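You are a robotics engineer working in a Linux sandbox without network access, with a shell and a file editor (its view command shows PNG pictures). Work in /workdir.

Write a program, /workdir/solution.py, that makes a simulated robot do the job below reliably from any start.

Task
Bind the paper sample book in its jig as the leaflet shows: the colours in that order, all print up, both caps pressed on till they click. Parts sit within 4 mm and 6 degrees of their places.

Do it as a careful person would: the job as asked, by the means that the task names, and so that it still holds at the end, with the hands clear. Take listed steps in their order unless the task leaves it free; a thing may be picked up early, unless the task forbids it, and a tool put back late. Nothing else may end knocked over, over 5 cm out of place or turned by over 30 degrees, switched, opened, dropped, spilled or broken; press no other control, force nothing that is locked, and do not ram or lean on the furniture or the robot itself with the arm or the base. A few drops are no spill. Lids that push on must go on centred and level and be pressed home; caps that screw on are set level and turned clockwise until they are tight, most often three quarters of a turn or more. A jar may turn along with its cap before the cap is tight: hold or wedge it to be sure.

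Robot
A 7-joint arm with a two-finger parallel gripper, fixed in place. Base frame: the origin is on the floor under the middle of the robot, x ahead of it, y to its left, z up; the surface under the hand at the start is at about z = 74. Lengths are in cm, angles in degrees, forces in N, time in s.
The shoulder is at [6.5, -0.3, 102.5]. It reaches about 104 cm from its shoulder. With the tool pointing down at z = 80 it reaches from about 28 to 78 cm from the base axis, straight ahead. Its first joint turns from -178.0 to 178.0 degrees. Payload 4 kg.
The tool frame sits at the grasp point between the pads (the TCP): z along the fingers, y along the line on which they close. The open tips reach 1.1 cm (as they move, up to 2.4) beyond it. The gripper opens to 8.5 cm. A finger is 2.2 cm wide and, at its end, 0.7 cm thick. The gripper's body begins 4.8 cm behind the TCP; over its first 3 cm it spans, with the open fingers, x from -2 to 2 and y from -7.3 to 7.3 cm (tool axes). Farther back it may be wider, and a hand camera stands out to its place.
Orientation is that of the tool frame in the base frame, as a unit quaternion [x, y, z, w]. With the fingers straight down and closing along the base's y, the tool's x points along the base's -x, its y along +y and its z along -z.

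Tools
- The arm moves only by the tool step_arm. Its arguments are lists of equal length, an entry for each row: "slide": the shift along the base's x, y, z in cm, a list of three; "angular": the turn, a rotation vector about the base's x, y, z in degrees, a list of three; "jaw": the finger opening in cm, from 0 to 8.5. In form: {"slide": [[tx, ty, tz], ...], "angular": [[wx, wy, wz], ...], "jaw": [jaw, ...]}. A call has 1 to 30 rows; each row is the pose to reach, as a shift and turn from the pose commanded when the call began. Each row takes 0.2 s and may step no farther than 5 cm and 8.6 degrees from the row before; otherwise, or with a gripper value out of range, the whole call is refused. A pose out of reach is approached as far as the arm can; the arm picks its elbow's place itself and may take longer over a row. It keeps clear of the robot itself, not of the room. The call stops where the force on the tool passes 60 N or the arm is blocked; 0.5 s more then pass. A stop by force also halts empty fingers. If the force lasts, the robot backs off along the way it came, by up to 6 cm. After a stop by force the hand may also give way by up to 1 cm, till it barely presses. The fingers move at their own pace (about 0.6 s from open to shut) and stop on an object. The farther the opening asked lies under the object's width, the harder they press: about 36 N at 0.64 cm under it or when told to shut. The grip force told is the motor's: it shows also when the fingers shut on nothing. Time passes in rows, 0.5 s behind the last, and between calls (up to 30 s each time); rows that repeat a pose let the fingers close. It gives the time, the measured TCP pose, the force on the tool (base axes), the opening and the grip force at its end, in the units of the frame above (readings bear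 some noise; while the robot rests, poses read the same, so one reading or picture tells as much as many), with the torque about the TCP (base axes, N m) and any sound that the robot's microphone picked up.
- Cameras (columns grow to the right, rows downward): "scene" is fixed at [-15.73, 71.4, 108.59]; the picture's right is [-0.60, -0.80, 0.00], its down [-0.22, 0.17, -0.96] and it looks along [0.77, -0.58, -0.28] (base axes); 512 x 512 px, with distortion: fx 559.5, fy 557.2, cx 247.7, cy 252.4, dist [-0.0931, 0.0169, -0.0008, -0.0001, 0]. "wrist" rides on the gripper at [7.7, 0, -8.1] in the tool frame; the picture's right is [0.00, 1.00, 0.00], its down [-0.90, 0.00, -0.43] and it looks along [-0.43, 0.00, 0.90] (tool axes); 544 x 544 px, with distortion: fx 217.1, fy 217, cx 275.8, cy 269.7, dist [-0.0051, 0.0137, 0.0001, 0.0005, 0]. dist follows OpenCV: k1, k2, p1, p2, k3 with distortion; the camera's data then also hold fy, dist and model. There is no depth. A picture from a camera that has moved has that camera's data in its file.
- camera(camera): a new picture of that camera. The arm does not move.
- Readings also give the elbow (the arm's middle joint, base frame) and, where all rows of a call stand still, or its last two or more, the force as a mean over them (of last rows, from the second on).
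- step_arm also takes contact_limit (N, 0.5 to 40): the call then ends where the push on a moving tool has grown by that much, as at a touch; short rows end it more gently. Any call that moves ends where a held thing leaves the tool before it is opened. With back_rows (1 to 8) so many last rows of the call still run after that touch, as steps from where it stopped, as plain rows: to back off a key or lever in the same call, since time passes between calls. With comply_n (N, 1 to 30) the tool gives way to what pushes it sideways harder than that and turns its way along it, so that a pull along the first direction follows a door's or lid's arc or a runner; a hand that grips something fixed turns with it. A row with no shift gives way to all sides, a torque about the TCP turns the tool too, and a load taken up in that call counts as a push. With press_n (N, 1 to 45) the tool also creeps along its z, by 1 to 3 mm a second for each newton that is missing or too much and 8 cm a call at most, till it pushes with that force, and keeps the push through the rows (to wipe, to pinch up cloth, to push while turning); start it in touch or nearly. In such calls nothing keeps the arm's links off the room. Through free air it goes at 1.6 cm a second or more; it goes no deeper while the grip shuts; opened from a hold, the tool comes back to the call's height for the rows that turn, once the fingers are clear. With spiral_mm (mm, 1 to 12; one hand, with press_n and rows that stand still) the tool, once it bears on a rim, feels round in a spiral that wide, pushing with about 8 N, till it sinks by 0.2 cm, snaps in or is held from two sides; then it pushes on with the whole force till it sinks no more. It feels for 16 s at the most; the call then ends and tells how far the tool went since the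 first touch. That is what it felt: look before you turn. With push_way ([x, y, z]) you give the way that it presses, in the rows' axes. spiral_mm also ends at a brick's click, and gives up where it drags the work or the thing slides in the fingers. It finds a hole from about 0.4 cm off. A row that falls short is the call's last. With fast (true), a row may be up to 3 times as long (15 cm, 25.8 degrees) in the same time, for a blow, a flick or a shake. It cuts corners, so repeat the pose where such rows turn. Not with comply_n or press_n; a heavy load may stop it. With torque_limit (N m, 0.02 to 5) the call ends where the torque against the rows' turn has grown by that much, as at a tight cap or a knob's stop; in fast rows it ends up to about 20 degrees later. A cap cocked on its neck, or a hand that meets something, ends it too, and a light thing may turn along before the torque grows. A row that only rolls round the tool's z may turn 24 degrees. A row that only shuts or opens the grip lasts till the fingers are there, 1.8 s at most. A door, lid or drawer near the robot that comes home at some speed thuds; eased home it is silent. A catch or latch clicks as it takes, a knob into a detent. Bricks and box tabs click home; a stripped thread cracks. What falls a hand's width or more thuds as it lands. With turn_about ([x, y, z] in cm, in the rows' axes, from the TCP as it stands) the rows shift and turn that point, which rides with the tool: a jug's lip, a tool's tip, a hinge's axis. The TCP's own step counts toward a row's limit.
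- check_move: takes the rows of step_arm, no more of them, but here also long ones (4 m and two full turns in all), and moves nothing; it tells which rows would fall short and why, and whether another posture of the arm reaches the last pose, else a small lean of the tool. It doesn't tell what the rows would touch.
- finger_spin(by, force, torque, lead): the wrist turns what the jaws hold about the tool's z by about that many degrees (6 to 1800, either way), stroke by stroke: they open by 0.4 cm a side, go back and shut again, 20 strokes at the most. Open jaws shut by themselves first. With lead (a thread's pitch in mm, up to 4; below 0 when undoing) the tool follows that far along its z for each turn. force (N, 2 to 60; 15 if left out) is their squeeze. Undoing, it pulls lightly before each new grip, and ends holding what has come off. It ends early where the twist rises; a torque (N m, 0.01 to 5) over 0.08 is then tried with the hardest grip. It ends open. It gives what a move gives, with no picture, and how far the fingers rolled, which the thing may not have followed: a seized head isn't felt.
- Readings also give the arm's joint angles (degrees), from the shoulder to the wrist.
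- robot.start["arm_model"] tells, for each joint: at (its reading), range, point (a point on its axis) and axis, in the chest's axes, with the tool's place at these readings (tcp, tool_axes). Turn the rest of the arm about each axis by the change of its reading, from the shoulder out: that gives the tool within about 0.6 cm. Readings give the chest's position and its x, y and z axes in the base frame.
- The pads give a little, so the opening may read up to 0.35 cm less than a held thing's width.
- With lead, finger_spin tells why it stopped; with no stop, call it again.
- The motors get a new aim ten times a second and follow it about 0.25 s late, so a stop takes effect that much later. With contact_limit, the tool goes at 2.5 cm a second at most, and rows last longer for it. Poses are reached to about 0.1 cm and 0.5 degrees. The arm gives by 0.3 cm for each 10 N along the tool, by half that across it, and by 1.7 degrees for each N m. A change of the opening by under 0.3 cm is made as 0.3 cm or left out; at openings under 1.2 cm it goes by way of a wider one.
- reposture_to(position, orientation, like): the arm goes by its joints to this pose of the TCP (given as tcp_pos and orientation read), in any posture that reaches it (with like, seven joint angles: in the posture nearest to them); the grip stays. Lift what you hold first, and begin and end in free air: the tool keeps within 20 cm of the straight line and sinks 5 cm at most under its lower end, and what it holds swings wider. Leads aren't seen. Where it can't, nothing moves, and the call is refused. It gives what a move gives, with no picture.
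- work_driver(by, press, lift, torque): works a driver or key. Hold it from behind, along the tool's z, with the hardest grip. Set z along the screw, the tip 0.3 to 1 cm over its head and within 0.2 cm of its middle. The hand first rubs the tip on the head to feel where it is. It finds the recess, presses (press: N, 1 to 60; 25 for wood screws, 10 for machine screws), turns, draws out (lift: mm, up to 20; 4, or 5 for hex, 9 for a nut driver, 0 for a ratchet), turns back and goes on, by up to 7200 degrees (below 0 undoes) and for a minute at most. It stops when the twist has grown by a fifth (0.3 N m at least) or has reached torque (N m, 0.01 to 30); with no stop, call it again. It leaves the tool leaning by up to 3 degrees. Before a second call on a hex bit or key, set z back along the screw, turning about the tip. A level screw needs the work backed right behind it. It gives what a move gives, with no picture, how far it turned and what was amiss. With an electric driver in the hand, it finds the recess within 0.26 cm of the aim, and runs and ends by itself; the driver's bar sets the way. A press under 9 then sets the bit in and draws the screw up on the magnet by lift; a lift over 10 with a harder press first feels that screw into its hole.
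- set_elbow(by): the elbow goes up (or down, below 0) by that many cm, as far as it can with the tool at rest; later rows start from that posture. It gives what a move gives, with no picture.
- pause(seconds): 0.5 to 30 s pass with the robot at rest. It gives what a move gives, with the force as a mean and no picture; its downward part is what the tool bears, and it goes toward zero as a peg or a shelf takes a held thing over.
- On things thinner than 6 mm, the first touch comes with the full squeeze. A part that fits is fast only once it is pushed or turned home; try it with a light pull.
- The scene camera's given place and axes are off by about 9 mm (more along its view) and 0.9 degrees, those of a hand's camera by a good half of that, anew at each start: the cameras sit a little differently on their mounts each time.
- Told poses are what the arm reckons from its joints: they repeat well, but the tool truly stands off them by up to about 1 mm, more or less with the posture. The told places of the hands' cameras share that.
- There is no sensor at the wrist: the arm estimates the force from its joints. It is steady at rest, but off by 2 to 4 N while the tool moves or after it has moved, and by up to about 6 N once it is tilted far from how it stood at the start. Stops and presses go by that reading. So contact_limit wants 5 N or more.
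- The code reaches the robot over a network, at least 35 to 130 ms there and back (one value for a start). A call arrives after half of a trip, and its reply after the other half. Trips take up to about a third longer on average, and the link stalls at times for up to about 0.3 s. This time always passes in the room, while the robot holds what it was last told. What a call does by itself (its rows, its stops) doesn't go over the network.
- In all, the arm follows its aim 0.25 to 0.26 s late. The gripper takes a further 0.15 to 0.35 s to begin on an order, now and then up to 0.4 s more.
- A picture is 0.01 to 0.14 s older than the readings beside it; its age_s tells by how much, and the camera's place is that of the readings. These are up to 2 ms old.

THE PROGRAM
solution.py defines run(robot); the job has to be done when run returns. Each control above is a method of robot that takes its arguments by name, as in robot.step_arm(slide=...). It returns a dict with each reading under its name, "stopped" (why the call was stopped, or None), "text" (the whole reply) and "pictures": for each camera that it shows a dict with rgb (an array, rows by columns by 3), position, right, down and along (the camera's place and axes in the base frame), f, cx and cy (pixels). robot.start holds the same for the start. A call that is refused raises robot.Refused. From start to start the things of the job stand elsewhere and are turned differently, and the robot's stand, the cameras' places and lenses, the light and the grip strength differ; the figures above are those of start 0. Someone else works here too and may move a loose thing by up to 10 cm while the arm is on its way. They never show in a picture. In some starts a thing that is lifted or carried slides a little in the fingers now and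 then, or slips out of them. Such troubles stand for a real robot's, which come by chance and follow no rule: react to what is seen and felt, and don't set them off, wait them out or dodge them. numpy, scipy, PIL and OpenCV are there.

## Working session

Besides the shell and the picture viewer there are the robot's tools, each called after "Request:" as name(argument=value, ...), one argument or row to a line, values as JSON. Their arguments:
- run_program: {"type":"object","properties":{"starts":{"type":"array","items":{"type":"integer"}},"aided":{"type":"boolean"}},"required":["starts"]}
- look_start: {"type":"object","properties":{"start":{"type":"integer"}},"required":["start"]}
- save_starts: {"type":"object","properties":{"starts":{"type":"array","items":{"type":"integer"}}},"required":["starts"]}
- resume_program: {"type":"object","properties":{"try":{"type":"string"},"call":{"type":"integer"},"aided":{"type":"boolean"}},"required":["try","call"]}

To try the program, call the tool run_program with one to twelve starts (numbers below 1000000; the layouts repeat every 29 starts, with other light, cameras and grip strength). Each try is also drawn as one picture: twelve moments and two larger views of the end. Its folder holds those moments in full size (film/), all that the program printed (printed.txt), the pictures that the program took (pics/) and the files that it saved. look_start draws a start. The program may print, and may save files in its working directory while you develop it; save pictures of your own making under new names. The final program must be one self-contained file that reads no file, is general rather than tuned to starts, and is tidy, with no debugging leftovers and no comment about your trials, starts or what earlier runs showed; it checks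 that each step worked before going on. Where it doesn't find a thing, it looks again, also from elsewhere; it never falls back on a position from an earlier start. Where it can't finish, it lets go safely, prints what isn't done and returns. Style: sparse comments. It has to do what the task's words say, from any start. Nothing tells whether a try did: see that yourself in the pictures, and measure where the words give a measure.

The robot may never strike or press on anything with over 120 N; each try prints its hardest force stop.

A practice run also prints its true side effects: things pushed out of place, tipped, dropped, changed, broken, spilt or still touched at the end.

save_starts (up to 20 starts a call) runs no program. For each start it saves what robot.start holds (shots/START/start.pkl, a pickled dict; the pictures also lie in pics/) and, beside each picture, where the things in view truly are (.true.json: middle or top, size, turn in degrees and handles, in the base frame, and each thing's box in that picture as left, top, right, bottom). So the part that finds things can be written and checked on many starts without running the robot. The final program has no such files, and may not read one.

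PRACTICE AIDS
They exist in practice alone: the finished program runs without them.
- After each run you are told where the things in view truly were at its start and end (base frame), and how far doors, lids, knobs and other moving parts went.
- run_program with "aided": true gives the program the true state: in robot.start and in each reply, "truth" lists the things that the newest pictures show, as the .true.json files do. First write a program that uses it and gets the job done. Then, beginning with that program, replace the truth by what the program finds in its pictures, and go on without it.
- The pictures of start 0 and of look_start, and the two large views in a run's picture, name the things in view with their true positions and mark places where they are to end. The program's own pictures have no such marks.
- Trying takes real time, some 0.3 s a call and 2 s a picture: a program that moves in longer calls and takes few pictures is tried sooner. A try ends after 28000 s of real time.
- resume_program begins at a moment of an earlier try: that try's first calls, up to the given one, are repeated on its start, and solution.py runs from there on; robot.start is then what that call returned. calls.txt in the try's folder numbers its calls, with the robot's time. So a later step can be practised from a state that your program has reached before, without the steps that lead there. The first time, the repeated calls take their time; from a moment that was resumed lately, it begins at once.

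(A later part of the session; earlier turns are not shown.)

```bash
cd /workdir && cat src/b_view.py src/c_brass.py src/e_calib.py
```

```text
class View:
    """A hand camera picture. lens holds the corrections: shift, turn, focal length, centre."""

    def __init__(self, picture, lens, tool, opening):
        self.rgb = picture['rgb'].astype(np.float32)
        self.brass = 600 * (self.rgb[..., :2].min(-1) - self.rgb[..., 2]) / (self.rgb.sum(-1) + 30)
        self.picture, self.tool, self.opening = picture, tool, opening
        axes = np.array([picture['right'], picture['down'], picture['along']], float).T
        self.told = np.array(picture['position'], float), Rotation.from_matrix(axes).as_matrix()
        self.dist = np.array(picture.get('dist', np.zeros(5)), float)
        self.correct(lens)

    def correct(self, lens):
        pic = self.picture
        self.p = self.told[0] + self.told[1] @ lens[:3]
        self.R = self.told[1] @ turn(lens[3:6])
        self.f = np.array([pic['f'], pic.get('fy', pic['f'])]) + lens[6]
        self.c = np.array([pic['cx'], pic['cy']]) - 0.5 + lens[7:9]
        self.hand_uv = self.project(self.tool[0] + self.tool[1] @ [1.1, 0, tip_reach(self.opening)])

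    def project(self, points):
        local = (np.asarray(points, float) - self.p) @ self.R
        depth = np.maximum(local[..., 2], 1e-3)
        x, y = np.clip(local[..., 0] / depth, -3, 3), np.clip(local[..., 1] / depth, -3, 3)
        k1, k2, p1, p2, k3 = self.dist
        r2 = x * x + y * y
        radial = 1 + r2 * (k1 + r2 * (k2 + r2 * k3))
        return self.c + self.f * np.stack([x * radial + 2 * p1 * x * y + p2 * (r2 + 2 * x * x),
                                           y * radial + 2 * p2 * x * y + p1 * (r2 + 2 * y * y)], -1)

    def clear(self, uv):
        """Whether pixels lie in the picture and are not hidden by the gripper."""
        inside = np.all((uv > 4) & (uv < np.array(self.rgb.shape[1::-1]) - 5), -1)
        across, below = np.abs(uv[..., 0] - self.hand_uv[0]), uv[..., 1] - self.hand_uv[1]
        inner = 8.1 * self.opening - 1
        outer = 9.3 * self.opening + 34 + 0.8 * np.maximum(below, 0)
        return inside & ((below < -2) | ((across < inner) & (below < 105)) | ((across > outer) & (below < 45)))

    def sample(self, uv, image=None):
        flat = uv.reshape(-1, uv.shape[-2], 2).astype(np.float32)
        image = self.rgb if image is None else image
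        values = cv2.remap(image, flat, None, cv2.INTER_LINEAR, borderMode=cv2.BORDER_REPLICATE)
        return values.reshape(uv.shape[:-1] + image.shape[2:])

    def colour(self, points):
        """The median colour at those of the points that can be seen."""
        uv = self.project(points)
        seen = self.clear(uv)
        return np.median(self.sample(uv[seen]), 0) if seen.any() else np.full(3, np.nan)

    def chart(self, centre, radius, scale, image=None):
        """The level plane through centre as seen from above: places, colours, visibility."""
        steps = np.arange(-int(radius * scale), int(radius * scale) + 1) / scale
        places = centre + np.stack(np.meshgrid(steps, steps) + (np.zeros((len(steps),) * 2),), -1)
        uv = self.project(places)
        return places, self.sample(uv, image), self.clear(uv)

    def edges(self, uv, normal, span, image):
        """The offset of the best edge along each normal, and how strong it is."""
        steps = np.arange(-span - 1.5, span + 1.6, 0.25)
        profile = self.sample(uv[:, None] + steps[:, None] * normal[:, None], image)
        slope = 4 * gaussian_filter1d(profile, 2.4, axis=1, order=1, mode='nearest')
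        strength = np.linalg.norm(slope, axis=-1) if slope.ndim == 3 else np.maximum(-slope, 0)
        left, mid, right = strength[:, :-2], strength[:, 1:-1], strength[:, 2:]
        steps = steps[1:-1]
        peaks = (mid >= left) & (mid > right) & (np.abs(steps) <= span)
        best = np.argmax(peaks * mid * np.exp(-0.7 * (steps / span) ** 2), 1)
        rows = np.arange(len(uv))
        a, b, c = left[rows, best], mid[rows, best], right[rows, best]
        offset = steps[best] + 0.125 * (c - a) / np.maximum(2 * b - a - c, 1e-6)
        return offset, b * peaks[rows, best]


def fit(views, outline, start, sigma, spans, channel=None):
    """Fits a model to edges. outline(x, view) gives points, tangents, outward ways and weights.

    Returns the parameters and the share of the visible outline that lies on an edge.
    """
    start, sigma = np.array(start, float), np.array(sigma, float)
    x, share = start.copy(), 0.0
    nudges = np.diag(np.minimum(sigma, 1.0) * 0.01)
    for span in spans:
        rows, offsets, weights, total = [], [], [], 0.0
        for view in views:
            points, tangent, outward, weight = outline(x, view)
            uv = view.project(points)
            weight = weight * view.clear(uv)
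            total += np.minimum(2 * weight, 1).sum()
            along = view.project(points + 0.01 * tangent) - uv
            normal = unit(along[:, ::-1] * [1, -1] + 1e-9)
            normal *= np.sign(np.sum(normal * (view.project(points + 0.01 * outward) - uv), 1))[:, None]
            offset, strength = view.edges(uv, normal, span, channel and channel(view, span))
            weight = weight * np.clip(strength / 4 - 0.5, 0, 1)
            moved = [view.project(outline(x + d, view)[0]) - uv for d in nudges]
            rows.append(np.sum(np.array(moved) * normal, -1).T / nudges.diagonal())
            offsets.append(np.where(weight > 0, offset, 0))
            weights.append(weight)
        J, offset, weight = np.vstack(rows), np.concatenate(offsets), np.concatenate(weights)
        step = np.zeros(len(x))
        for scale in np.geomspace(span, max(span / 6, 0.3), 5):
            w = weight / (1 + ((offset - J @ step) / scale) ** 2) ** 2 / scale ** 2
            step = np.linalg.solve(J.T * w @ J + np.diag(sigma ** -2), J.T * w @ offset + (start - x) / sigma ** 2)
        x += step
        share = np.sum(np.minimum(2 * weight, 1) * (np.abs(offset - J @ step) < 0.8)) / max(total, 20)
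    return x, share


def circle(centre, R, radius, count=24):
    angles = np.arange(count) * 2 * np.pi / count
    out = np.outer(np.cos(angles), R[:, 0]) + np.outer(np.sin(angles), R[:, 1])
    return centre + radius * out, np.cross(R[:, 2], out), out, np.ones(count)


def join(parts):
    return [np.concatenate(column) for column in zip(*parts)]


def plate_outline(plate, pose, view, holes=True):
    p, R = pose
    half = plate.length / 2, plate.width / 2
    parts = []
    for axis, sign in ((0, 1), (0, -1), (1, 1), (1, -1)):
        out, along = sign * R[:, axis], R[:, 1 - axis]
        steps = np.linspace(0.3 - half[1 - axis], half[1 - axis] - 0.3, 20 + 10 * axis)
        points = p + half[axis] * out + np.outer(steps, along)
        # A side face that shows as a sliver blurs the top's edge.
        sight = view.p - points
        sliver = view.f[0] * plate.height * (sight @ out) / np.sum(sight ** 2, 1)
        weight = np.where(sliver < 0.5, 1.0, np.where(sliver < 4, 0.05, 0.5))
        parts.append((points, np.tile(along, (len(steps), 1)), np.tile(out, (len(steps), 1)), weight))
    if holes:
        parts += [circle(p + R @ hole, R, plate.hole) for hole in HOLES]
    return join(parts)


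def fit_pose(views, outline, pose, sigma, spans, frame=None, channel=None):
    """Refines a pose; sigma bounds its shift and turn along the axes of frame, or along its own."""
    frame = frame or pose
    local = compose(inverse(frame), pose)

    def moved(x):
        return compose(compose(frame, (x[:3], turn(x[3:]))), local)

    x, share = fit(views, lambda x, view: outline(moved(x), view), np.zeros(6), sigma, spans, channel)
    return moved(x), share


def fit_plate(views, plate, pose, sigma, spans, holes=True, **options):
    return fit_pose(views, lambda at, view: plate_outline(plate, at, view, holes), pose, sigma, spans, **options)


def find_rectangles(view, plate, centre, radius):
    """Level poses at which all four sides of the plate's top lie on edges, the best first."""
    scale = 4
    places, colours, seen = view.chart(centre, radius, scale)
    smooth = cv2.GaussianBlur(np.log(colours + 25), (0, 0), 0.7)
    gx, gy = cv2.Sobel(smooth, -1, 1, 0) / 8, cv2.Sobel(smooth, -1, 0, 1) / 8
    diff, mixed = np.sum(gx * gx - gy * gy, -1) * seen, np.sum(2 * gx * gy, -1) * seen
    size = len(places)
    a, b = round(plate.length * scale / 2), round(plate.width * scale / 2)
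    best, best_yaw = np.zeros((size, size), np.float32), np.zeros((size, size))
    for yaw in range(0, 180, 3):
        M = cv2.getRotationMatrix2D(((size - 1) / 2,) * 2, yaw, 1)
        ends = cv2.warpAffine(diff * np.float32(np.cos(np.radians(2 * yaw)))
                              + mixed * np.float32(np.sin(np.radians(2 * yaw))), M, (size, size))
        sides = cv2.blur(cv2.dilate(np.clip(-ends, 0, 0.01) ** 0.5, np.ones((3, 1))), (2 * a - 1, 1))
        ends = cv2.blur(cv2.dilate(np.clip(ends, 0, 0.01) ** 0.5, np.ones((1, 3))), (1, 2 * b - 1))
        score = 10 * (np.roll(sides, b, 0) * np.roll(sides, -b, 0) * np.roll(ends, a, 1) * np.roll(ends, -a, 1)).clip(0) ** 0.25
        score = cv2.warpAffine(cv2.blur(score, (3, 3)), M, (size, size), flags=cv2.WARP_INVERSE_MAP | cv2.INTER_LINEAR)
        best_yaw[score > best] = yaw
        best = np.maximum(best, score)
    peaks = np.argwhere((best == cv2.dilate(best, np.ones((9, 9)))) & (best > 0.5))
    peaks = sorted(map(tuple, peaks), key=lambda ij: -best[ij])[:100]
    return [(places[ij], turn([0, 0, best_yaw[ij]])) for ij in peaks]


def on_plate(pose, xs, ys):
    return pose[0] + np.array([[x, y, 0.0] for x in xs for y in ys]) @ pose[1].T


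def hole_contrast(view, plate, pose):
    """How much darker than their surroundings the plate's holes are, the fainter of the two."""
    centres = pose[0] + HOLES @ pose[1].T
    if not view.clear(view.project(centres)).all():
        return 0.0
    shifts = on_plate((np.zeros(3), pose[1]), np.linspace(-0.4, 0.4, 5), np.linspace(-0.3, 0.3, 5))
    centres = (centres[:, None] + shifts).reshape(-1, 1, 3)
    ring = circle(np.zeros(3), pose[1], 1.0, 10)[0]
    inner = view.sample(view.project(centres + 0.45 * plate.hole * ring)).sum(-1).mean(1)
    outer = np.percentile(view.sample(view.project(centres + (plate.hole + 0.4) * ring)).sum(-1), 20, axis=1)
    return (1 - inner / (outer + 1)).reshape(2, -1).min(0).max()


def name_leaf(view, pose):
    """The leaf that the colour within the rectangle fits best, and the misfit."""
    patches = np.log(1 + np.array([view.colour(on_plate(pose, np.linspace(x - 1.5, x + 1.5, 7), (y - 1, y, y + 1)))
                                   for x in (-4.6, 0, 4.6) for y in (-1.2, 1.2)]))
    if np.isnan(patches).any():
        return None, np.inf
    colour = np.median(patches, 0)
    around = view.sample(view.project(on_plate(pose, np.linspace(-12, 12, 25), np.linspace(-8, 8, 17))))
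    tint = np.log(around / WOOD + 1e-3)
    woody = np.ptp(tint, axis=1) < 0.16
    level = np.percentile(tint[woody, 2], 60) if woody.sum() > 20 else np.log(185)
    gains = np.linspace(-0.7, 0.5, 25)
    misfits = {}
    for name, ratio in LEAVES.items():
        expected = np.minimum(np.log(WOOD * ratio) + level + gains[:, None], np.log(255))
        misfits[name] = np.hypot(np.linalg.norm(colour - expected, axis=1), 0.5 * gains).min()
    name = min(misfits, key=misfits.get)
    return name, misfits[name] + np.median(np.abs(patches - colour).max(1))


def print_offset(view, pose):
    """How far along the leaf the light print on it lies."""
    xs, ys = np.linspace(-6, 6, 49), np.linspace(-2, 2, 17)
    red = view.sample(view.project(on_plate(pose, xs, ys)))[:, 0].reshape(len(xs), len(ys))
    ink = np.maximum(red - 1.3 * np.median(red), 0).sum(1)
    return ink @ xs / (ink.sum() + 1e-6)


def reversed_pose(pose):
    return pose[0], pose[1] @ turn([0, 0, 180])


def in_sight(view, plate, pose):
    rim = on_plate(pose, np.linspace(-0.55, 0.55, 5) * plate.length, (-plate.width / 2, plate.width / 2))
    return view.clear(view.project(rim)).all()


LEVEL = (0.5, 0.5, 1e-3, 1e-2, 1e-2, 4)


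def find_leaves(view, centre, radius):
    """Maps the names of the leaves that lie flat around centre (at their undersides) to poses."""
    found = {}
    for pose in find_rectangles(view, PAD, centre + 0.6 * UP, radius):
        name, misfit = name_leaf(view, pose)
        if name in found or misfit > 0.33 or not in_sight(view, PAD, pose):
            continue
        plate = plate_of(name)
        pose = at_height(pose[0], centre[2] + plate.height), pose[1]
        pose, share = fit_plate([view], plate, pose, LEVEL, (4, 2), holes=False)
        if name == 'black':
            evidence = [-print_offset(view, way) / 5 for way in (pose, reversed_pose(pose))]
        else:
            evidence = [hole_contrast(view, plate, way) for way in (pose, reversed_pose(pose))]
        if share > 0.45 and max(evidence) > 0.12:
            pose = pose if evidence[0] > evidence[1] else reversed_pose(pose)
            found[name] = fit_plate([view], plate, pose, LEVEL, (2, 1.5))[0]
    return found


def find_jig(view, centre, radius):
    """The empty jig's pose, if it shows around centre (at its top)."""
    for pose in find_rectangles(view, JIG, centre, radius):
        top = view.sample(view.project(on_plate(pose, np.linspace(-7.5, 3.5, 8), np.linspace(-3, 3, 5))))
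        steely = (np.ptp(top, axis=1) < 0.25 * top.max(1)) & (top[:, 2] > 0.88 * top[:, 0]) & (top.max(1) > 70)
        if steely.mean() < 0.85 or not in_sight(view, JIG, pose):
            continue
        pose, share = fit_plate([view], JIG, pose, LEVEL, (4, 2), holes=False)
        pose = max((pose, reversed_pose(pose)), key=lambda way: hole_contrast(view, JIG, way))
        if share > 0.45 and hole_contrast(view, JIG, pose) > 0.25:
            return fit_plate([view], JIG, pose, LEVEL, (2, 1.5))[0]
    return None


def frame_along(axis):
    side = unit(np.cross(axis, [1.0, 0, 0] if abs(axis[0]) < 0.7 else [0, 1.0, 0]))
    return np.column_stack([side, np.cross(axis, side), axis])


def flanks(base, axis, radius, spots, view):
    """The two outlines of a cylinder's side, at the given distances along its axis."""
    sight = view.p - base
    sight -= axis * (sight @ axis)
    reach = np.linalg.norm(sight) + 1e-9
    lean = min(radius / reach, 1.0)
    parts = []
    for sign in (-1, 1):
        out = (lean * sight + sign * np.sqrt(1 - lean ** 2) * np.cross(axis, sight)) / reach
        parts.append((base + np.outer(spots, axis) + radius * out, np.tile(axis, (len(spots), 1)),
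                      np.tile(out, (len(spots), 1)), np.full(len(spots), float(lean < 0.5))))
    return join(parts)


def rim(centre, R, facing, radius, view):
    """The part of a cylinder's rim that stands against the background; facing is +1 or -1 along z."""
    points, tangent, out, _ = circle(centre, R, radius, 32)
    sight, end = unit(view.p - points), facing * R[:, 2]
    side, face = np.sum(sight * out, 1), sight @ end
    outward = out * np.abs(face)[:, None] + end * np.abs(side)[:, None]
    return points, tangent, outward, 1.0 * (side * face < 0.02)


def silhouette(points, centre, view, count=40):
    """The outline of a small convex body that is given by points on it."""
    ray = centre - view.p
    side = unit(np.cross(view.R[:, 1], ray))
    normals = circle(np.zeros(3), np.column_stack([side, np.cross(unit(ray), side), unit(ray)]), 1.0, 3 * count)[0]
    flat = (points - view.p) * (ray @ ray / ((points - view.p) @ ray))[:, None] - ray
    ways = normals[::3]
    reach = (flat @ normals.T).max(0) / np.maximum(ways @ normals.T, 1e-6)
    out = normals[reach.argmin(1)]
    return centre + reach.min(1)[:, None] * ways, np.cross(unit(ray), out), out, np.ones(count)


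def turned_outline(profile, pose, view):
    return silhouette(np.vstack([circle(spot(pose, z=z), pose[1], radius, 32)[0] for radius, z in profile]), pose[0], view)


def cap_outline(pose, view):
    """A cap's pose has its origin at the middle and z towards the domed end."""
    return turned_outline(((CAP_RADIUS, -0.6), (CAP_RADIUS, 0.38), (0.72, 0.47), (0.5, 0.55), (0.2, 0.6)), pose, view)


def stub_outline(pose, view):
    """The end of a post that stands out of the full book, with the origin just under its tip."""
    points, tangent, outward, _ = turned_outline(((POST_RADIUS, -0.5), (POST_RADIUS, 0.05), (TIP_RADIUS, 0.2)), pose, view)
    return points, tangent, outward, 1.0 * (outward[:, 2] > -0.12)


def brass_channel(view, span):
    """Brass stands out best by its hue, but its edge lies more truly in the plain picture."""
    return view.brass if span > 1.5 else None


def bore_contrast(view, centre, R):
    inner, outer = (view.sample(view.project(circle(centre, R, radius, 16)[0]))[:, :2].sum(1) for radius in (0.17, 0.57))
    return 1 - np.percentile(inner, 30) / np.percentile(outer, 15)


def find_tip(view, expected, radius):
    """Where a post's flat tip shows as a light disc in a darker ring, or None."""
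    steps = np.linspace(-radius, radius, int(radius / 0.02) + 1)
    centres = on_plate((expected, np.eye(3)), steps, steps)
    ring, green = circle(np.zeros(3), np.eye(3), 1.0, 16)[0], np.ascontiguousarray(view.rgb[..., 1])
    inner, outer = (np.log(view.sample(view.project(centres[:, None] + r * ring), green) + 20) for r in (0.13, 0.27))
    contrast = np.minimum(inner - outer, 0.2).mean(1) - inner.std(1)
    best = centres[np.argmax(contrast)]
    x, share = fit([view], lambda x, _: circle(best + [x[0], x[1], 0], np.eye(3), TIP_RADIUS + x[2]),
                   np.zeros(3), (0.05, 0.05, 0.02), (1.5, 1), lambda *_: green)
    print('  disc', best + [x[0], x[1], 0] - expected, round(x[2], 3), round(contrast.max(), 2), round(share, 2))
    return best + [x[0], x[1], 0] if contrast.max() > 0.04 and share > 0.6 else None


def post_outline(pose, view, sunk=False):
    """A post's pose has its origin under the head and z along the shaft."""
    p, R = pose
    axis = R[:, 2]
    shoulder = p + HEAD_HEIGHT * axis
    head = circle(shoulder, R, HEAD_RADIUS, 32) if sunk else rim(shoulder, R, 1, HEAD_RADIUS, view)
    toward = unit(np.cross(axis, np.cross(view.p - p, axis)))
    behind_shaft = (head[2] @ toward < 0) & (np.abs((head[0] - p) @ np.cross(axis, toward)) < POST_RADIUS + 0.15)
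    parts = [head[:3] + (head[3] * ~behind_shaft,)]
    if not sunk:
        parts.append(rim(p, R, -1, HEAD_RADIUS, view))
    spots = np.linspace(HEAD_HEIGHT + 0.3, POST_LENGTH - 0.5, 24)
    shaft = flanks(p, axis, POST_RADIUS, spots, view)
    ray = shaft[0] - view.p
    beyond = view.p + ray * ((shoulder - view.p) @ axis / (ray @ axis + 1e-9))[:, None]
    shaft[3] *= np.linalg.norm(beyond - shoulder, axis=1) > HEAD_RADIUS + 0.1
    return join(parts + [shaft])


def brass_spots(views, centre, radius, heights):
    """Places where all views that see them show a small brass thing, with scores, the best first."""
    scale, spots = 5, []
    disc = cv2.getStructuringElement(cv2.MORPH_ELLIPSE, (17, 17))
    for z in heights:
        total, least, count = 0, np.inf, 0
        for view in views:
            places, brass, seen = view.chart(at_height(centre, z), radius, scale, view.brass)
            brass = cv2.GaussianBlur(brass, (0, 0), 0.8)
            blob = cv2.GaussianBlur(cv2.morphologyEx(brass, cv2.MORPH_TOPHAT, disc), (0, 0), 2.2)
            seen &= np.linalg.norm((places - view.p)[..., :2], axis=-1) < 1.2 * (view.p[2] - z)
            seen = cv2.erode(seen.astype(np.uint8), np.ones((5, 5))) > 0
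            total, count = total + blob * seen, count + seen
            least = np.minimum(least, np.where(seen, blob, np.inf))
        score = np.where(count > 0, 0.7 * least + 0.3 * total / np.maximum(count, 1), 0).astype(np.float32)
        for ij in map(tuple, np.argwhere((score == cv2.dilate(score, disc)) & (score > 18))):
            spots.append((score[ij], places[ij]))
    kept = []
    for score, place in sorted(spots, key=lambda spot: -spot[0]):
        if all(gap(place, other) > 1.5 for _, other in kept):
            kept.append((score, place))
    return kept


def shaft_from(views, head):
    """The level way from a lying post's head along which its shaft shows best."""
    ways = np.array([heading(yaw) for yaw in range(0, 360, 3)])
    lines = head + np.linspace(1.5, 6, 10)[:, None] * (ways - 0.07 * UP)[:, None]
    return ways[np.argmax(sum(np.percentile(view.sample(view.project(lines), view.brass), 30, axis=1) for view in views))]


def has_shaft(views, place):
    """Whether a thin brass rod rises from the place."""
    line = place + np.outer(np.linspace(2.5, 6.5, 9), UP)
    ridges = []
    for view in views:
        if gap(view.p, place) < 4 or not view.clear(view.project(line)).all():
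            continue
        side = unit(np.cross(UP, view.p - place))
        band = view.sample(view.project(line[:, None] + np.outer(np.linspace(-1.2, 1.2, 25), side)), view.brass)
        ridges.append(np.median(band[:, 7:18].max(1) - np.maximum(band[:, :3].mean(1), band[:, -3:].mean(1))))
    return bool(ridges) and np.median(ridges) > 15



def hole_marks(view, plate, pose):
    """Pixels of the middles of the plate's holes, each fitted on its own, by the hole's number."""
    marks = {}
    for number, hole in enumerate(HOLES):
        x, share = fit([view], lambda x, _: circle(spot(pose, *(hole + [x[0], x[1], 0])), pose[1], plate.hole + x[2]),
                       np.zeros(3), (0.2, 0.2, 0.05), (2, 1.5, 1))
        if share > 0.8:
            marks[number] = view.project(spot(pose, *(hole + [x[0], x[1], 0])))
    return marks


def agreed(poses):
    """The poses that agree with the best supported one."""
    groups = [[b for b in poses if gap(a[0], b[0]) < 2.5 and angle_between(a[1][:, 0], b[1][:, 0]) < 10] for a in poses]
    return max(groups, key=len, default=[])


def calibrate(views, sightings):
    """Finds the camera's corrections from the leaves' holes. Returns them and the rails' height."""
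    points, heights, seen = [], [], []
    for name in LEAVES:
        poses = agreed([found[name] for found in sightings if name in found])
        marks = [(index, hole_marks(view, plate_of(name), found[name])) for index, (view, found) in enumerate(zip(views, sightings))
                 if any(found.get(name) is pose for pose in poses) and np.linalg.norm(found[name][0] - view.p) < 45]
        for number, hole in enumerate(HOLES):
            pixels = [(index, len(points), *found[number]) for index, found in marks if number in found]
            if len(pixels) > 2:
                points.append(np.median([spot(pose, *hole) for pose in poses], 0))
                heights.append(plate_of(name).height)
                seen += pixels
    if len(seen) < 30:
        raise Trouble('too few holes show to calibrate the camera')
    points, seen = np.array(points), np.array(seen)
    rows = [seen[seen[:, 0] == index] for index in range(len(views))]

    def misfit(x):
        places, errors = points + x[9:].reshape(-1, 3), [x[:9] * np.repeat([0.3, 0.3, 0.5], 3), 0.05 * x[9:]]
        for view, row in zip(views, rows):
            view.correct(x[:9])
            errors.append((view.project(places[row[:, 1].astype(int)]) - row[:, 2:]).ravel())
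        return np.concatenate(errors)

    x = least_squares(misfit, np.zeros(9 + points.size), loss='soft_l1', f_scale=0.3, max_nfev=40).x
    misfit(x)
    return x[:9], np.median(points[:, 2] + x[11::3] - heights)
```

```bash
cd /workdir && cat dev_hook.py exp/full.py mk.sh rs.py ed.py lg.sh capv.py sm.py off.py; ls runs | tail -8; ls runs/015_start0
```

```text
import pickle as _pickle, time as _time
np.set_printoptions(precision=2, suppress=True, linewidth=220)


_out = open('log.txt', 'w')
_print = print
def print(*a):
    _print(*a, file=_out, flush=True)
def say(*a):
    print(*a); _print(*a)


class Spy:
    def __init__(s, robot, verbose=True):
        s.r = robot; s.start = robot.start; s.Refused = robot.Refused; s.n = 0; s.calls = 0; s.last = robot.start; s.verbose = verbose; s.tag = ''
    def __getattr__(s, name):
        f = getattr(s.r, name)
        def call(**kw):
            L = f(**kw); s.calls += 1
            if name == 'camera':
                s.n += 1
                R = {'pictures': {k: dict(v) for k, v in L['pictures'].items()}, 'truth': L.get('truth')}
                R['last'] = {k: v for k, v in s.last.items() if k not in ('pictures', 'truth')}
                _pickle.dump(R, open(f'snap_{s.n:03d}.pkl', 'wb'))
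                if s.verbose: print(f'[{s.calls}] snap', s.n)
            elif 'tcp_pos' in L:
                s.last = L
                extra = [l for l in L['text'].split('\n') if not l.startswith(('t:', 'tcp', 'orient', 'contact_f', 'moment', 'gripper_w', 'grip_f', 'joint', 'elbow', 'chest', 'joints allow', 'mean force', 'stopped in'))]
                opt = {k: v for k, v in kw.items() if k not in ('slide', 'angular', 'jaw', 'position', 'orientation', 'like')}
                Rm = Rotation.from_quat(L['orientation']).as_matrix()
                if s.verbose: print(f'[{s.calls}]', name[:4], opt or '', L['t'], L['tcp_pos'], 'yaw %.1f tilt %.1f' % (yaw_of(np.cross(UP, Rm[:, 1])), np.degrees(np.arcsin(Rm[2, 0]))), 'F', L['contact_force'], 'M', L['moment'], 'w', L['gripper_width'], L['grip_force'], (L['stopped'] or '')[:90], extra or '')
            return L
        return call

def state_of(job):
    b = job.bench
    return dict(lens=job.arm.lens, floor=b.floor, tray=b.tray, jig=b.jig, slots=b.slots, holders=b.holders,
                parts=[(p.pose, p.sure, p.fitted) for p in b.posts + b.leaves + b.caps], p=job.arm.p, R=job.arm.R, jaw=job.arm.jaw)

def restore(job, S):
    b = job.bench
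    job.arm.lens = S['lens']; b.floor, b.tray, b.jig, b.slots, b.holders = (S[k] for k in ('floor', 'tray', 'jig', 'slots', 'holders'))
    job.arm.p, job.arm.R, job.arm.jaw = S['p'], S['R'], S['jaw']
    for part, (pose, sure, fitted) in zip(b.posts + b.leaves + b.caps, S['parts']):
        part.pose, part.sure, part.fitted = pose, sure, fitted
    b.survey = b.locate_jig = lambda: None

RESUME = None
EXPERIMENT = None
#INSERT

def run(robot):
    robot = Spy(robot)
    job = Binder(robot)
    states = {}
    see_to = job.see_to
    def spy(part, *a):
        if part.name not in states: states[part.name] = (robot.calls, _pickle.loads(_pickle.dumps(state_of(job))))
        print('=== begin', part.name, robot.calls)
        return see_to(part, *a)
    job.see_to = spy
    if RESUME: restore(job, _pickle.loads(RESUME))
    try:
        if EXPERIMENT: EXPERIMENT(job)
        else: job.bind()
        say('finished')
    except Trouble as t:
        say('FAILED', t)
    finally:
        _pickle.dump(dict(state_of(job), states=states), open('state.pkl', 'wb'))
        print('lens', job.arm.lens, 'floor', job.bench.floor)
#!/bin/bash
# usage: mk.sh experiment.py   -> solution.py = sources + hook + experiment
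cd /workdir; cat src/[a-y]_*.py dev_hook.py "$1" > solution.py; python3 -m py_compile solution.py
# rs.py run 'part name' [experiment.py]: builds solution.py that resumes there
import sys,pickle,subprocess
S=pickle.load(open(f'runs/{sys.argv[1]}/state.pkl','rb'))
call,state=S['states'][sys.argv[2]]
ins=f'RESUME = {pickle.dumps(state)!r}\n'+(open(sys.argv[3]).read() if len(sys.argv)>3 else '')
open('exp/_r.py','w').write(open('exp/full.py').read().replace('#INSERT',ins))
subprocess.run(['./mk.sh','exp/_r.py']); print('resume at call',call)
def sub(f, a, b, n=1):
    f = f if '/' in f or f.endswith('.py') else [p for p in __import__('glob').glob('/workdir/src/' + f + '_*.py')][0]
    s = open(f).read()
    assert s.count(a) >= 1, (f, a)
    open(f, 'w').write(s.replace(a, b) if n == 0 else s.replace(a, b, n))
def between(f, a, b, new):
    f = [p for p in __import__('glob').glob('/workdir/src/' + f + '_*.py')][0]
    s = open(f).read(); i = s.index(a); j = s.index(b, i) if b else len(s)
    open(f, 'w').write(s[:i] + new + s[j:])
#!/bin/bash
# lg.sh run 'from-pattern' nlines
awk -v p="$2" 'f||index($0,p){f=1;print}' runs/$1/log.txt | head -${3:-60} | sed -E "s/ M \[[^]]*\]//; s/step //; s/stopped in row ([0-9]+): the force on the tool ch.*/STOP \1/; s/'contact_limit'/cl/" | awk '/^\[[0-9]+\] snap/{printf "s%s ", $3; next}{print}' | cut -c1-${4:-170}
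exec(open('off.py').read())
import sys
def cap_truth(r, v):
    out=[]
    for t in r['truth'] or []:
        if 'cap' in t['name']: out.append(np.array(t['centre'],float))
    return out
def crops(run, ns, half=36, k=2.5):
    S=pickle.load(open(f'runs/{run}/state.pkl','rb')); out=[]
    for n in ns:
        f=f'runs/{run}/snap_{n:03d}.pkl'; v=snap(f,S['lens']); r=pickle.load(open(f,'rb'))
        cs=cap_truth(r,v)
        if not cs: continue
        c=min(cs,key=lambda c:np.linalg.norm(c-v.p)); uv=v.project(c)
        a=cv2.getRectSubPix(v.rgb[...,::-1].astype(np.uint8),(2*half,2*half),tuple(map(float,uv)))
        b=cv2.getRectSubPix(np.dstack([np.clip(v.brass*1.3+30,0,255).astype(np.uint8)]*3),(2*half,2*half),tuple(map(float,uv)))
        im=cv2.resize(np.vstack([a,b]),None,fx=k,fy=k,interpolation=cv2.INTER_CUBIC)
        cv2.putText(im,str(n),(2,12),0,0.45,(0,255,255),1); out.append(im)
    return out
if __name__=='__main__':
    ims=[]
    for a in sys.argv[1:]:
        run,ns=a.split(':'); ims+=crops(run,[int(n) for n in ns.split(',')],k=2)
    cols=10
    while len(ims)%cols: ims.append(ims[0]*0)
    cv2.imwrite('v/a.png',np.vstack([np.hstack(ims[i:i+cols]) for i in range(0,len(ims),cols)]))
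import sys,pickle,cv2,numpy as np
from mont import mont
# usage: sm.py run out cols scale x0,y0,x1,y1 n1 n2 ...
run,out,cols,scale,box=sys.argv[1:6]; ns=[int(n) for n in sys.argv[6:]]
x0,y0,x1,y1=map(int,box.split(','))
ims=[]
for n in ns:
    p=pickle.load(open(f'runs/{run}/snap_{n:03d}.pkl','rb'))['pictures']
    ims.append(np.ascontiguousarray(list(p.values())[0]['rgb'][y0:y1,x0:x1,::-1]))
mont(ims,out,int(cols),float(scale),ns)
import pickle, glob, json, time, os
for f in sorted(glob.glob('/workdir/src/[a-y]_*.py')): exec(compile(open(f).read(), f, 'exec'))
np.set_printoptions(precision=2, suppress=True, linewidth=200)
def truth(s):
    T = []
    for c in ('scene', 'wrist'):
        for t in json.load(open(f'/workdir/shots/{s%29}/pics/000_{c}.true.json'))['things']:
            if not any(u['name'] == t['name'] and u['centre'] == t['centre'] for u in T): T.append(t)
    return T
def snap(f, lens=None):
    r = pickle.load(open(f, 'rb')); L = r.get('last', r)
    return View(r['pictures']['wrist'], np.zeros(9) if lens is None else lens, (np.array(L['tcp_pos']), Rotation.from_quat(L['orientation']).as_matrix()), L['gripper_width'])
013_start0
014_start0
014_start3
014_start5
014_start8
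015_start0
015_start5
015_start8
calls.txt
film
film.png
log.txt
pics
printed.txt
snap_001.pkl
snap_002.pkl
snap_003.pkl
snap_004.pkl
snap_005.pkl
snap_006.pkl
snap_007.pkl
snap_008.pkl
snap_009.pkl
snap_010.pkl
snap_011.pkl
snap_012.pkl
snap_013.pkl
snap_014.pkl
snap_015.pkl
snap_016.pkl
snap_017.pkl
snap_018.pkl
snap_019.pkl
snap_020.pkl
snap_021.pkl
snap_022.pkl
snap_023.pkl
snap_024.pkl
snap_025.pkl
snap_026.pkl
snap_027.pkl
snap_028.pkl
snap_029.pkl
snap_030.pkl
snap_031.pkl
snap_032.pkl
snap_033.pkl
snap_034.pkl
snap_035.pkl
snap_036.pkl
snap_037.pkl
snap_038.pkl
snap_039.pkl
snap_040.pkl
snap_041.pkl
snap_042.pkl
snap_043.pkl
snap_044.pkl
snap_045.pkl
snap_046.pkl
snap_047.pkl
snap_048.pkl
snap_049.pkl
snap_050.pkl
snap_051.pkl
snap_052.pkl
snap_053.pkl
snap_054.pkl
snap_055.pkl
snap_056.pkl
snap_057.pkl
snap_058.pkl
snap_059.pkl
snap_060.pkl
snap_061.pkl
snap_062.pkl
snap_063.pkl
snap_064.pkl
snap_065.pkl
snap_066.pkl
snap_067.pkl
snap_068.pkl
snap_069.pkl
snap_070.pkl
snap_071.pkl
snap_072.pkl
snap_073.pkl
snap_074.pkl
snap_075.pkl
snap_076.pkl
snap_077.pkl
snap_078.pkl
snap_079.pkl
snap_080.pkl
snap_081.pkl
snap_082.pkl
snap_083.pkl
snap_084.pkl
snap_085.pkl
snap_086.pkl
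snap_087.pkl
snap_088.pkl
snap_089.pkl
snap_090.pkl
snap_091.pkl
snap_092.pkl
snap_093.pkl
snap_094.pkl
snap_095.pkl
snap_096.pkl
snap_097.pkl
snap_098.pkl
snap_099.pkl
snap_100.pkl
snap_101.pkl
snap_102.pkl
snap_103.pkl
snap_104.pkl
snap_105.pkl
snap_106.pkl
snap_107.pkl
snap_108.pkl
snap_109.pkl
snap_110.pkl
snap_111.pkl
snap_112.pkl
snap_113.pkl
snap_114.pkl
snap_115.pkl
snap_116.pkl
snap_117.pkl
snap_118.pkl
snap_119.pkl
snap_120.pkl
snap_121.pkl
snap_122.pkl
snap_123.pkl
snap_124.pkl
snap_125.pkl
snap_126.pkl
snap_127.pkl
snap_128.pkl
snap_129.pkl
snap_130.pkl
snap_131.pkl
snap_132.pkl
snap_133.pkl
snap_134.pkl
snap_135.pkl
snap_136.pkl
snap_137.pkl
snap_138.pkl
snap_139.pkl
snap_140.pkl
solution.py
state.pkl
```

```bash
cd /workdir && cat exp/full.py | tail -30 | head -5; diff <(cat dev_hook.py) exp/full.py | head -5; wc -l exp/full.py dev_hook.py; cat mock.py | head -60; ./lg.sh 015_start5 'begin second cap' 70 200; nproc; df -h /workdir | tail -1
```

```text
    job.arm.lens = S['lens']; b.floor, b.tray, b.jig, b.slots, b.holders = (S[k] for k in ('floor', 'tray', 'jig', 'slots', 'holders'))
    job.arm.p, job.arm.R, job.arm.jaw = S['p'], S['R'], S['jaw']
    for part, (pose, sure, fitted) in zip(b.posts + b.leaves + b.caps, S['parts']):
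        part.pose, part.sure, part.fitted = pose, sure, fitted
    b.survey = b.locate_jig = lambda: None
1a2,5
> def state_of(job):
>     b = job.bench
>     return dict(lens=job.arm.lens, floor=b.floor, tray=b.tray, jig=b.jig, slots=b.slots, holders=b.holders,
>                 parts=[(p.pose, p.sure, p.fitted) for p in b.posts + b.leaves + b.caps], p=job.arm.p, R=job.arm.R, jaw=job.arm.jaw)
  38 exp/full.py
  35 dev_hook.py
  73 total
exec(open('off.py').read())
class Mock:
    """kinematic stand-in: checks row limits only"""
    def __init__(s, start):
        s.start = pickle.load(open(f'shots/{start}/start.pkl', 'rb')); s.p = np.array(s.start['tcp_pos']); s.R = Rotation.from_quat(s.start['orientation']).as_matrix()
        s.K = Kinematics(s.start); s.q7 = s.start['joint angles'][6]; s.t = 0
    def step_arm(s, slide, angular, jaw, **kw):
        assert 1 <= len(slide) <= 30
        lp, lR = s.p, s.R
        for d, w in zip(slide, angular):
            p, R = s.p + d, turn(w) @ s.R
            assert np.linalg.norm(p - lp) <= 5 and np.linalg.norm(turn_of(R @ lR.T)) <= 8.6
            s.q7 += wrap(tool_yaw(R) - yaw_of(p - WRIST * R[:, 2] - s.K.shoulder) - s.q7)
            lp, lR = p, R
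        s.p, s.R = lp, lR; s.t += 0.2 * len(slide) + .5
        return {'text': '', 'stopped': None, 'tcp_pos': s.p, 'orientation': Rotation.from_matrix(s.R).as_quat(), 'gripper_width': jaw[-1], 'joint angles': [0] * 6 + [s.q7]}
if __name__ == '__main__':
    m = Mock(5); a = Arm(m); b = Bench(a); a.look = lambda: None
    for centre in (np.array([37.2, 46.4, 76.6]), np.array([30.5, 39.7, 76.2]), np.array([41.1, 36.1, 76.2])):
      for distance, swing, slant in ((20, 0, -30), (20, 0, 25), (20, 70, -10), (22, 90, 25), (20, 145, -10), (32, 145, -5), (32, -60, -5), (22, -90, 25), (20, -145, -10), (20, -70, -30)):
        t = time.time(); b.view_of(centre, distance + 2, swing, slant); print(a.p, round(tool_yaw(a.R)), round(np.degrees(np.arcsin(a.R[2, 0]))), m.K.posture(a.p, a.R).round(), round(m.t), round(time.time() - t, 2))
=== begin second cap 497
[498]  684.4 [27.71, 27.63, 88.51] yaw -30.1 tilt 28.1 F [2.0, 3.0, -1.8] w 8.53 0.0  
[499]  686.0 [27.73, 27.59, 79.14] yaw -30.0 tilt 28.2 F [0.0, 1.0, -0.9] w 8.53 0.1  
s118 [501]  687.7 [27.7, 27.59, 88.52] yaw -30.1 tilt 28.1 F [0.7, 2.3, -1.2] w 8.53 0.0  
[502]  690.7 [30.0, 20.12, 88.5] yaw 39.6 tilt 5.2 F [0.5, 2.7, -0.9] w 8.53 0.1  
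[503]  692.0 [29.98, 20.15, 81.88] yaw 39.7 tilt 5.1 F [0.9, 2.4, -1.0] w 8.53 0.1  
s119 [505]  693.5 [30.03, 20.12, 88.5] yaw 39.6 tilt 5.2 F [-0.4, 2.2, -2.2] w 8.53 0.1  
[506]  696.5 [36.95, 16.58, 88.51] yaw 110.0 tilt 27.9 F [1.5, 0.8, -1.3] w 8.53 0.0  
[507]  698.0 [36.91, 16.65, 79.15] yaw 110.0 tilt 27.9 F [3.4, 2.1, 1.4] w 8.53 0.2  
s120 cap shares [0.94 0.78 0.44 0.44 0.41 0.42 0.51 0.5  0.52 0.5  0.41 0.41 0.46 0.43] [34.33 23.78 74.92] [ 0.01 -0.02  1.  ]
bore [np.float32(0.47271258), 0.15] True [34.33 23.78 74.64] [-0.  0. -1.] 0.9583333333333334
[509]  701.0 [36.9, 16.59, 88.47] yaw 109.9 tilt 27.8 F [1.2, 1.3, -1.0] w 8.53 0.0  
[510]  705.7 [35.16, 24.94, 88.53] yaw -125.0 tilt 55.1 F [-0.1, 0.9, -2.9] w 3.25 0.2  
[511]  706.8 [35.15, 24.87, 83.51] yaw -125.1 tilt 55.1 F [0.4, -0.1, -1.4] w 3.25 0.0  
s121 confirm second cap [34.34 23.78 74.64] [0.   0.01 0.  ] [0.06 0.06 0.  ] 0.75
[513]  708.1 [35.11, 24.96, 78.98] yaw -125.1 tilt 55.1 F [0.4, 0.8, -1.5] w 3.25 0.0  
s122 confirm second cap [34.31 23.78 74.64] [-0.02 -0.    0.  ] [-0.16  0.13  0.  ] 0.78
[515]  709.2 [35.11, 24.96, 79.01] yaw -125.0 tilt 55.0 F [0.4, 0.7, -1.4] w 3.25 0.0  
[516] {cl: 8} 711.1 [35.1, 24.99, 76.53] yaw -125.1 tilt 55.1 F [-1.7, 0.2, -2.4] w 3.25 0.0  
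[517]  712.9 [35.1, 24.99, 76.54] yaw -125.0 tilt 55.1 F [-1.8, 0.0, -2.4] w 1.52 42.5  
[518]  714.3 [35.13, 24.97, 78.53] yaw -125.0 tilt 55.0 F [0.7, 1.4, -4.4] w 1.52 41.9  
s123   searched 0.76 0.97
held second cap [-1.02 -0.04  2.91] [-0.29 -0.04  0.65] [ 0.   12.26  0.  ] 0.97
second cap: there is no place to set the cap down
[520]  716.5 [35.13, 24.96, 88.58] yaw -125.1 tilt 55.1 F [0.5, 0.3, -4.7] w 1.52 41.4  
[521]  717.6 [35.02, 24.91, 88.55] yaw -124.8 tilt 42.9 F [0.1, 1.4, -3.8] w 1.52 41.9  
[522]  719.2 [35.04, 24.9, 79.34] yaw -124.8 tilt 42.9 F [-0.5, 1.4, -1.1] w 1.52 41.7  
[523] {cl: 6} 722.0 [35.03, 24.93, 77.04] yaw -124.8 tilt 42.9 F [-0.7, 2.4, -1.5] w 1.52 41.4  
[524]  723.7 [35.02, 24.92, 77.04] yaw -124.8 tilt 42.9 F [-0.4, 2.3, -1.5] w 2.4 0.1  
[525]  725.3 [35.05, 24.9, 80.05] yaw -124.8 tilt 42.9 F [0.1, 0.4, -3.1] w 2.4 0.1  
s124 [527]  727.0 [35.02, 24.98, 91.52] yaw -124.8 tilt 42.9 F [-0.5, 1.4, -3.8] w 2.4 0.1  
[528]  732.4 [31.68, 56.06, 89.64] yaw 67.7 tilt 33.5 F [1.4, 2.2, 0.5] w 8.53 0.1  
[529]  738.7 [27.8, 27.77, 88.46] yaw -30.0 tilt 28.1 F [1.1, 3.4, -0.1] w 8.53 0.1  
[530]  740.3 [27.85, 27.75, 79.14] yaw -30.1 tilt 28.0 F [1.1, 2.4, 0.6] w 8.53 0.2  
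s125 [532]  742.0 [27.8, 27.83, 88.54] yaw -30.0 tilt 28.0 F [0.7, 2.1, -2.5] w 8.53 0.0  
[533]  745.0 [30.04, 20.35, 88.52] yaw 40.0 tilt 5.3 F [1.3, 3.8, -0.6] w 8.53 0.1  
[534]  746.4 [30.05, 20.36, 81.88] yaw 40.0 tilt 5.1 F [0.5, 2.7, 0.2] w 8.53 0.0  
s126 [536]  747.8 [30.09, 20.31, 88.52] yaw 39.9 tilt 5.3 F [-0.4, 2.5, -2.0] w 8.53 0.1  
[537]  750.8 [37.03, 16.77, 88.54] yaw 110.0 tilt 28.2 F [1.9, 2.0, 0.5] w 8.53 0.0  
[538]  752.4 [36.98, 16.81, 79.19] yaw 110.0 tilt 28.2 F [2.2, 0.9, 0.9] w 8.53 0.1  
s127 cap shares [0.92 0.93 0.46 0.44 0.46 0.38 0.49 0.59 0.42 0.44 0.39 0.4  0.49 0.57] [34.58 24.2  74.71] [ 0.03 -0.03 -1.  ]
bore [np.float32(0.4880895), 0.15] True [34.57 24.21 74.65] [ 0. -0. -1.] 0.9333333333333333
[540]  755.0 [37.05, 16.84, 88.53] yaw 109.9 tilt 28.1 F [1.2, 1.3, -0.7] w 8.53 0.1  
[541]  759.7 [35.38, 25.41, 88.52] yaw -124.9 tilt 55.2 F [-0.1, 0.7, -2.7] w 2.36 0.0  
[542]  760.9 [35.34, 25.34, 83.52] yaw -124.9 tilt 55.2 F [-0.7, 1.4, -1.6] w 2.36 0.1  
s128 confirm second cap [34.6  24.21 74.65] [ 0.03 -0.    0.  ] [-0.17  0.01 -0.  ] 0.68
[544]  762.2 [35.34, 25.34, 79.01] yaw -125.0 tilt 55.2 F [0.0, 1.1, -3.2] w 2.36 0.1  
s129 confirm second cap [34.59 24.19 74.65] [-0.01 -0.02  0.  ] [-0.14  0.12 -0.  ] 0.72
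[546]  763.2 [35.36, 25.34, 79.05] yaw -124.9 tilt 55.2 F [0.0, 1.3, -2.9] w 2.36 0.1  
[547] {cl: 8} 765.2 [35.4, 25.36, 76.65] yaw -125.0 tilt 55.3 F [-0.8, 1.1, 2.8] w 2.36 0.0  
[548]  767.0 [35.42, 25.36, 76.6] yaw -124.9 tilt 55.3 F [0.9, 1.2, 1.2] w 1.52 41.1  
[549]  768.4 [35.34, 25.34, 78.54] yaw -124.9 tilt 55.3 F [0.3, 1.2, -4.5] w 1.52 42.0  
s130   searched 0.72 1.0
held second cap [-0.99 -0.04  2.71] [-0.2  -0.04  0.42] [ 0.   12.77  0.  ] 1.0
second cap: there is no place to set the cap down
[551]  770.5 [35.34, 25.36, 88.51] yaw -124.9 tilt 55.3 F [-0.8, 0.4, -3.9] w 1.52 42.2  
[552]  771.7 [35.26, 25.26, 88.52] yaw -124.9 tilt 42.8 F [-0.4, 1.5, -2.3] w 1.52 42.4  
2
/dev/vda        252G  3.1G   79G   4% /
```

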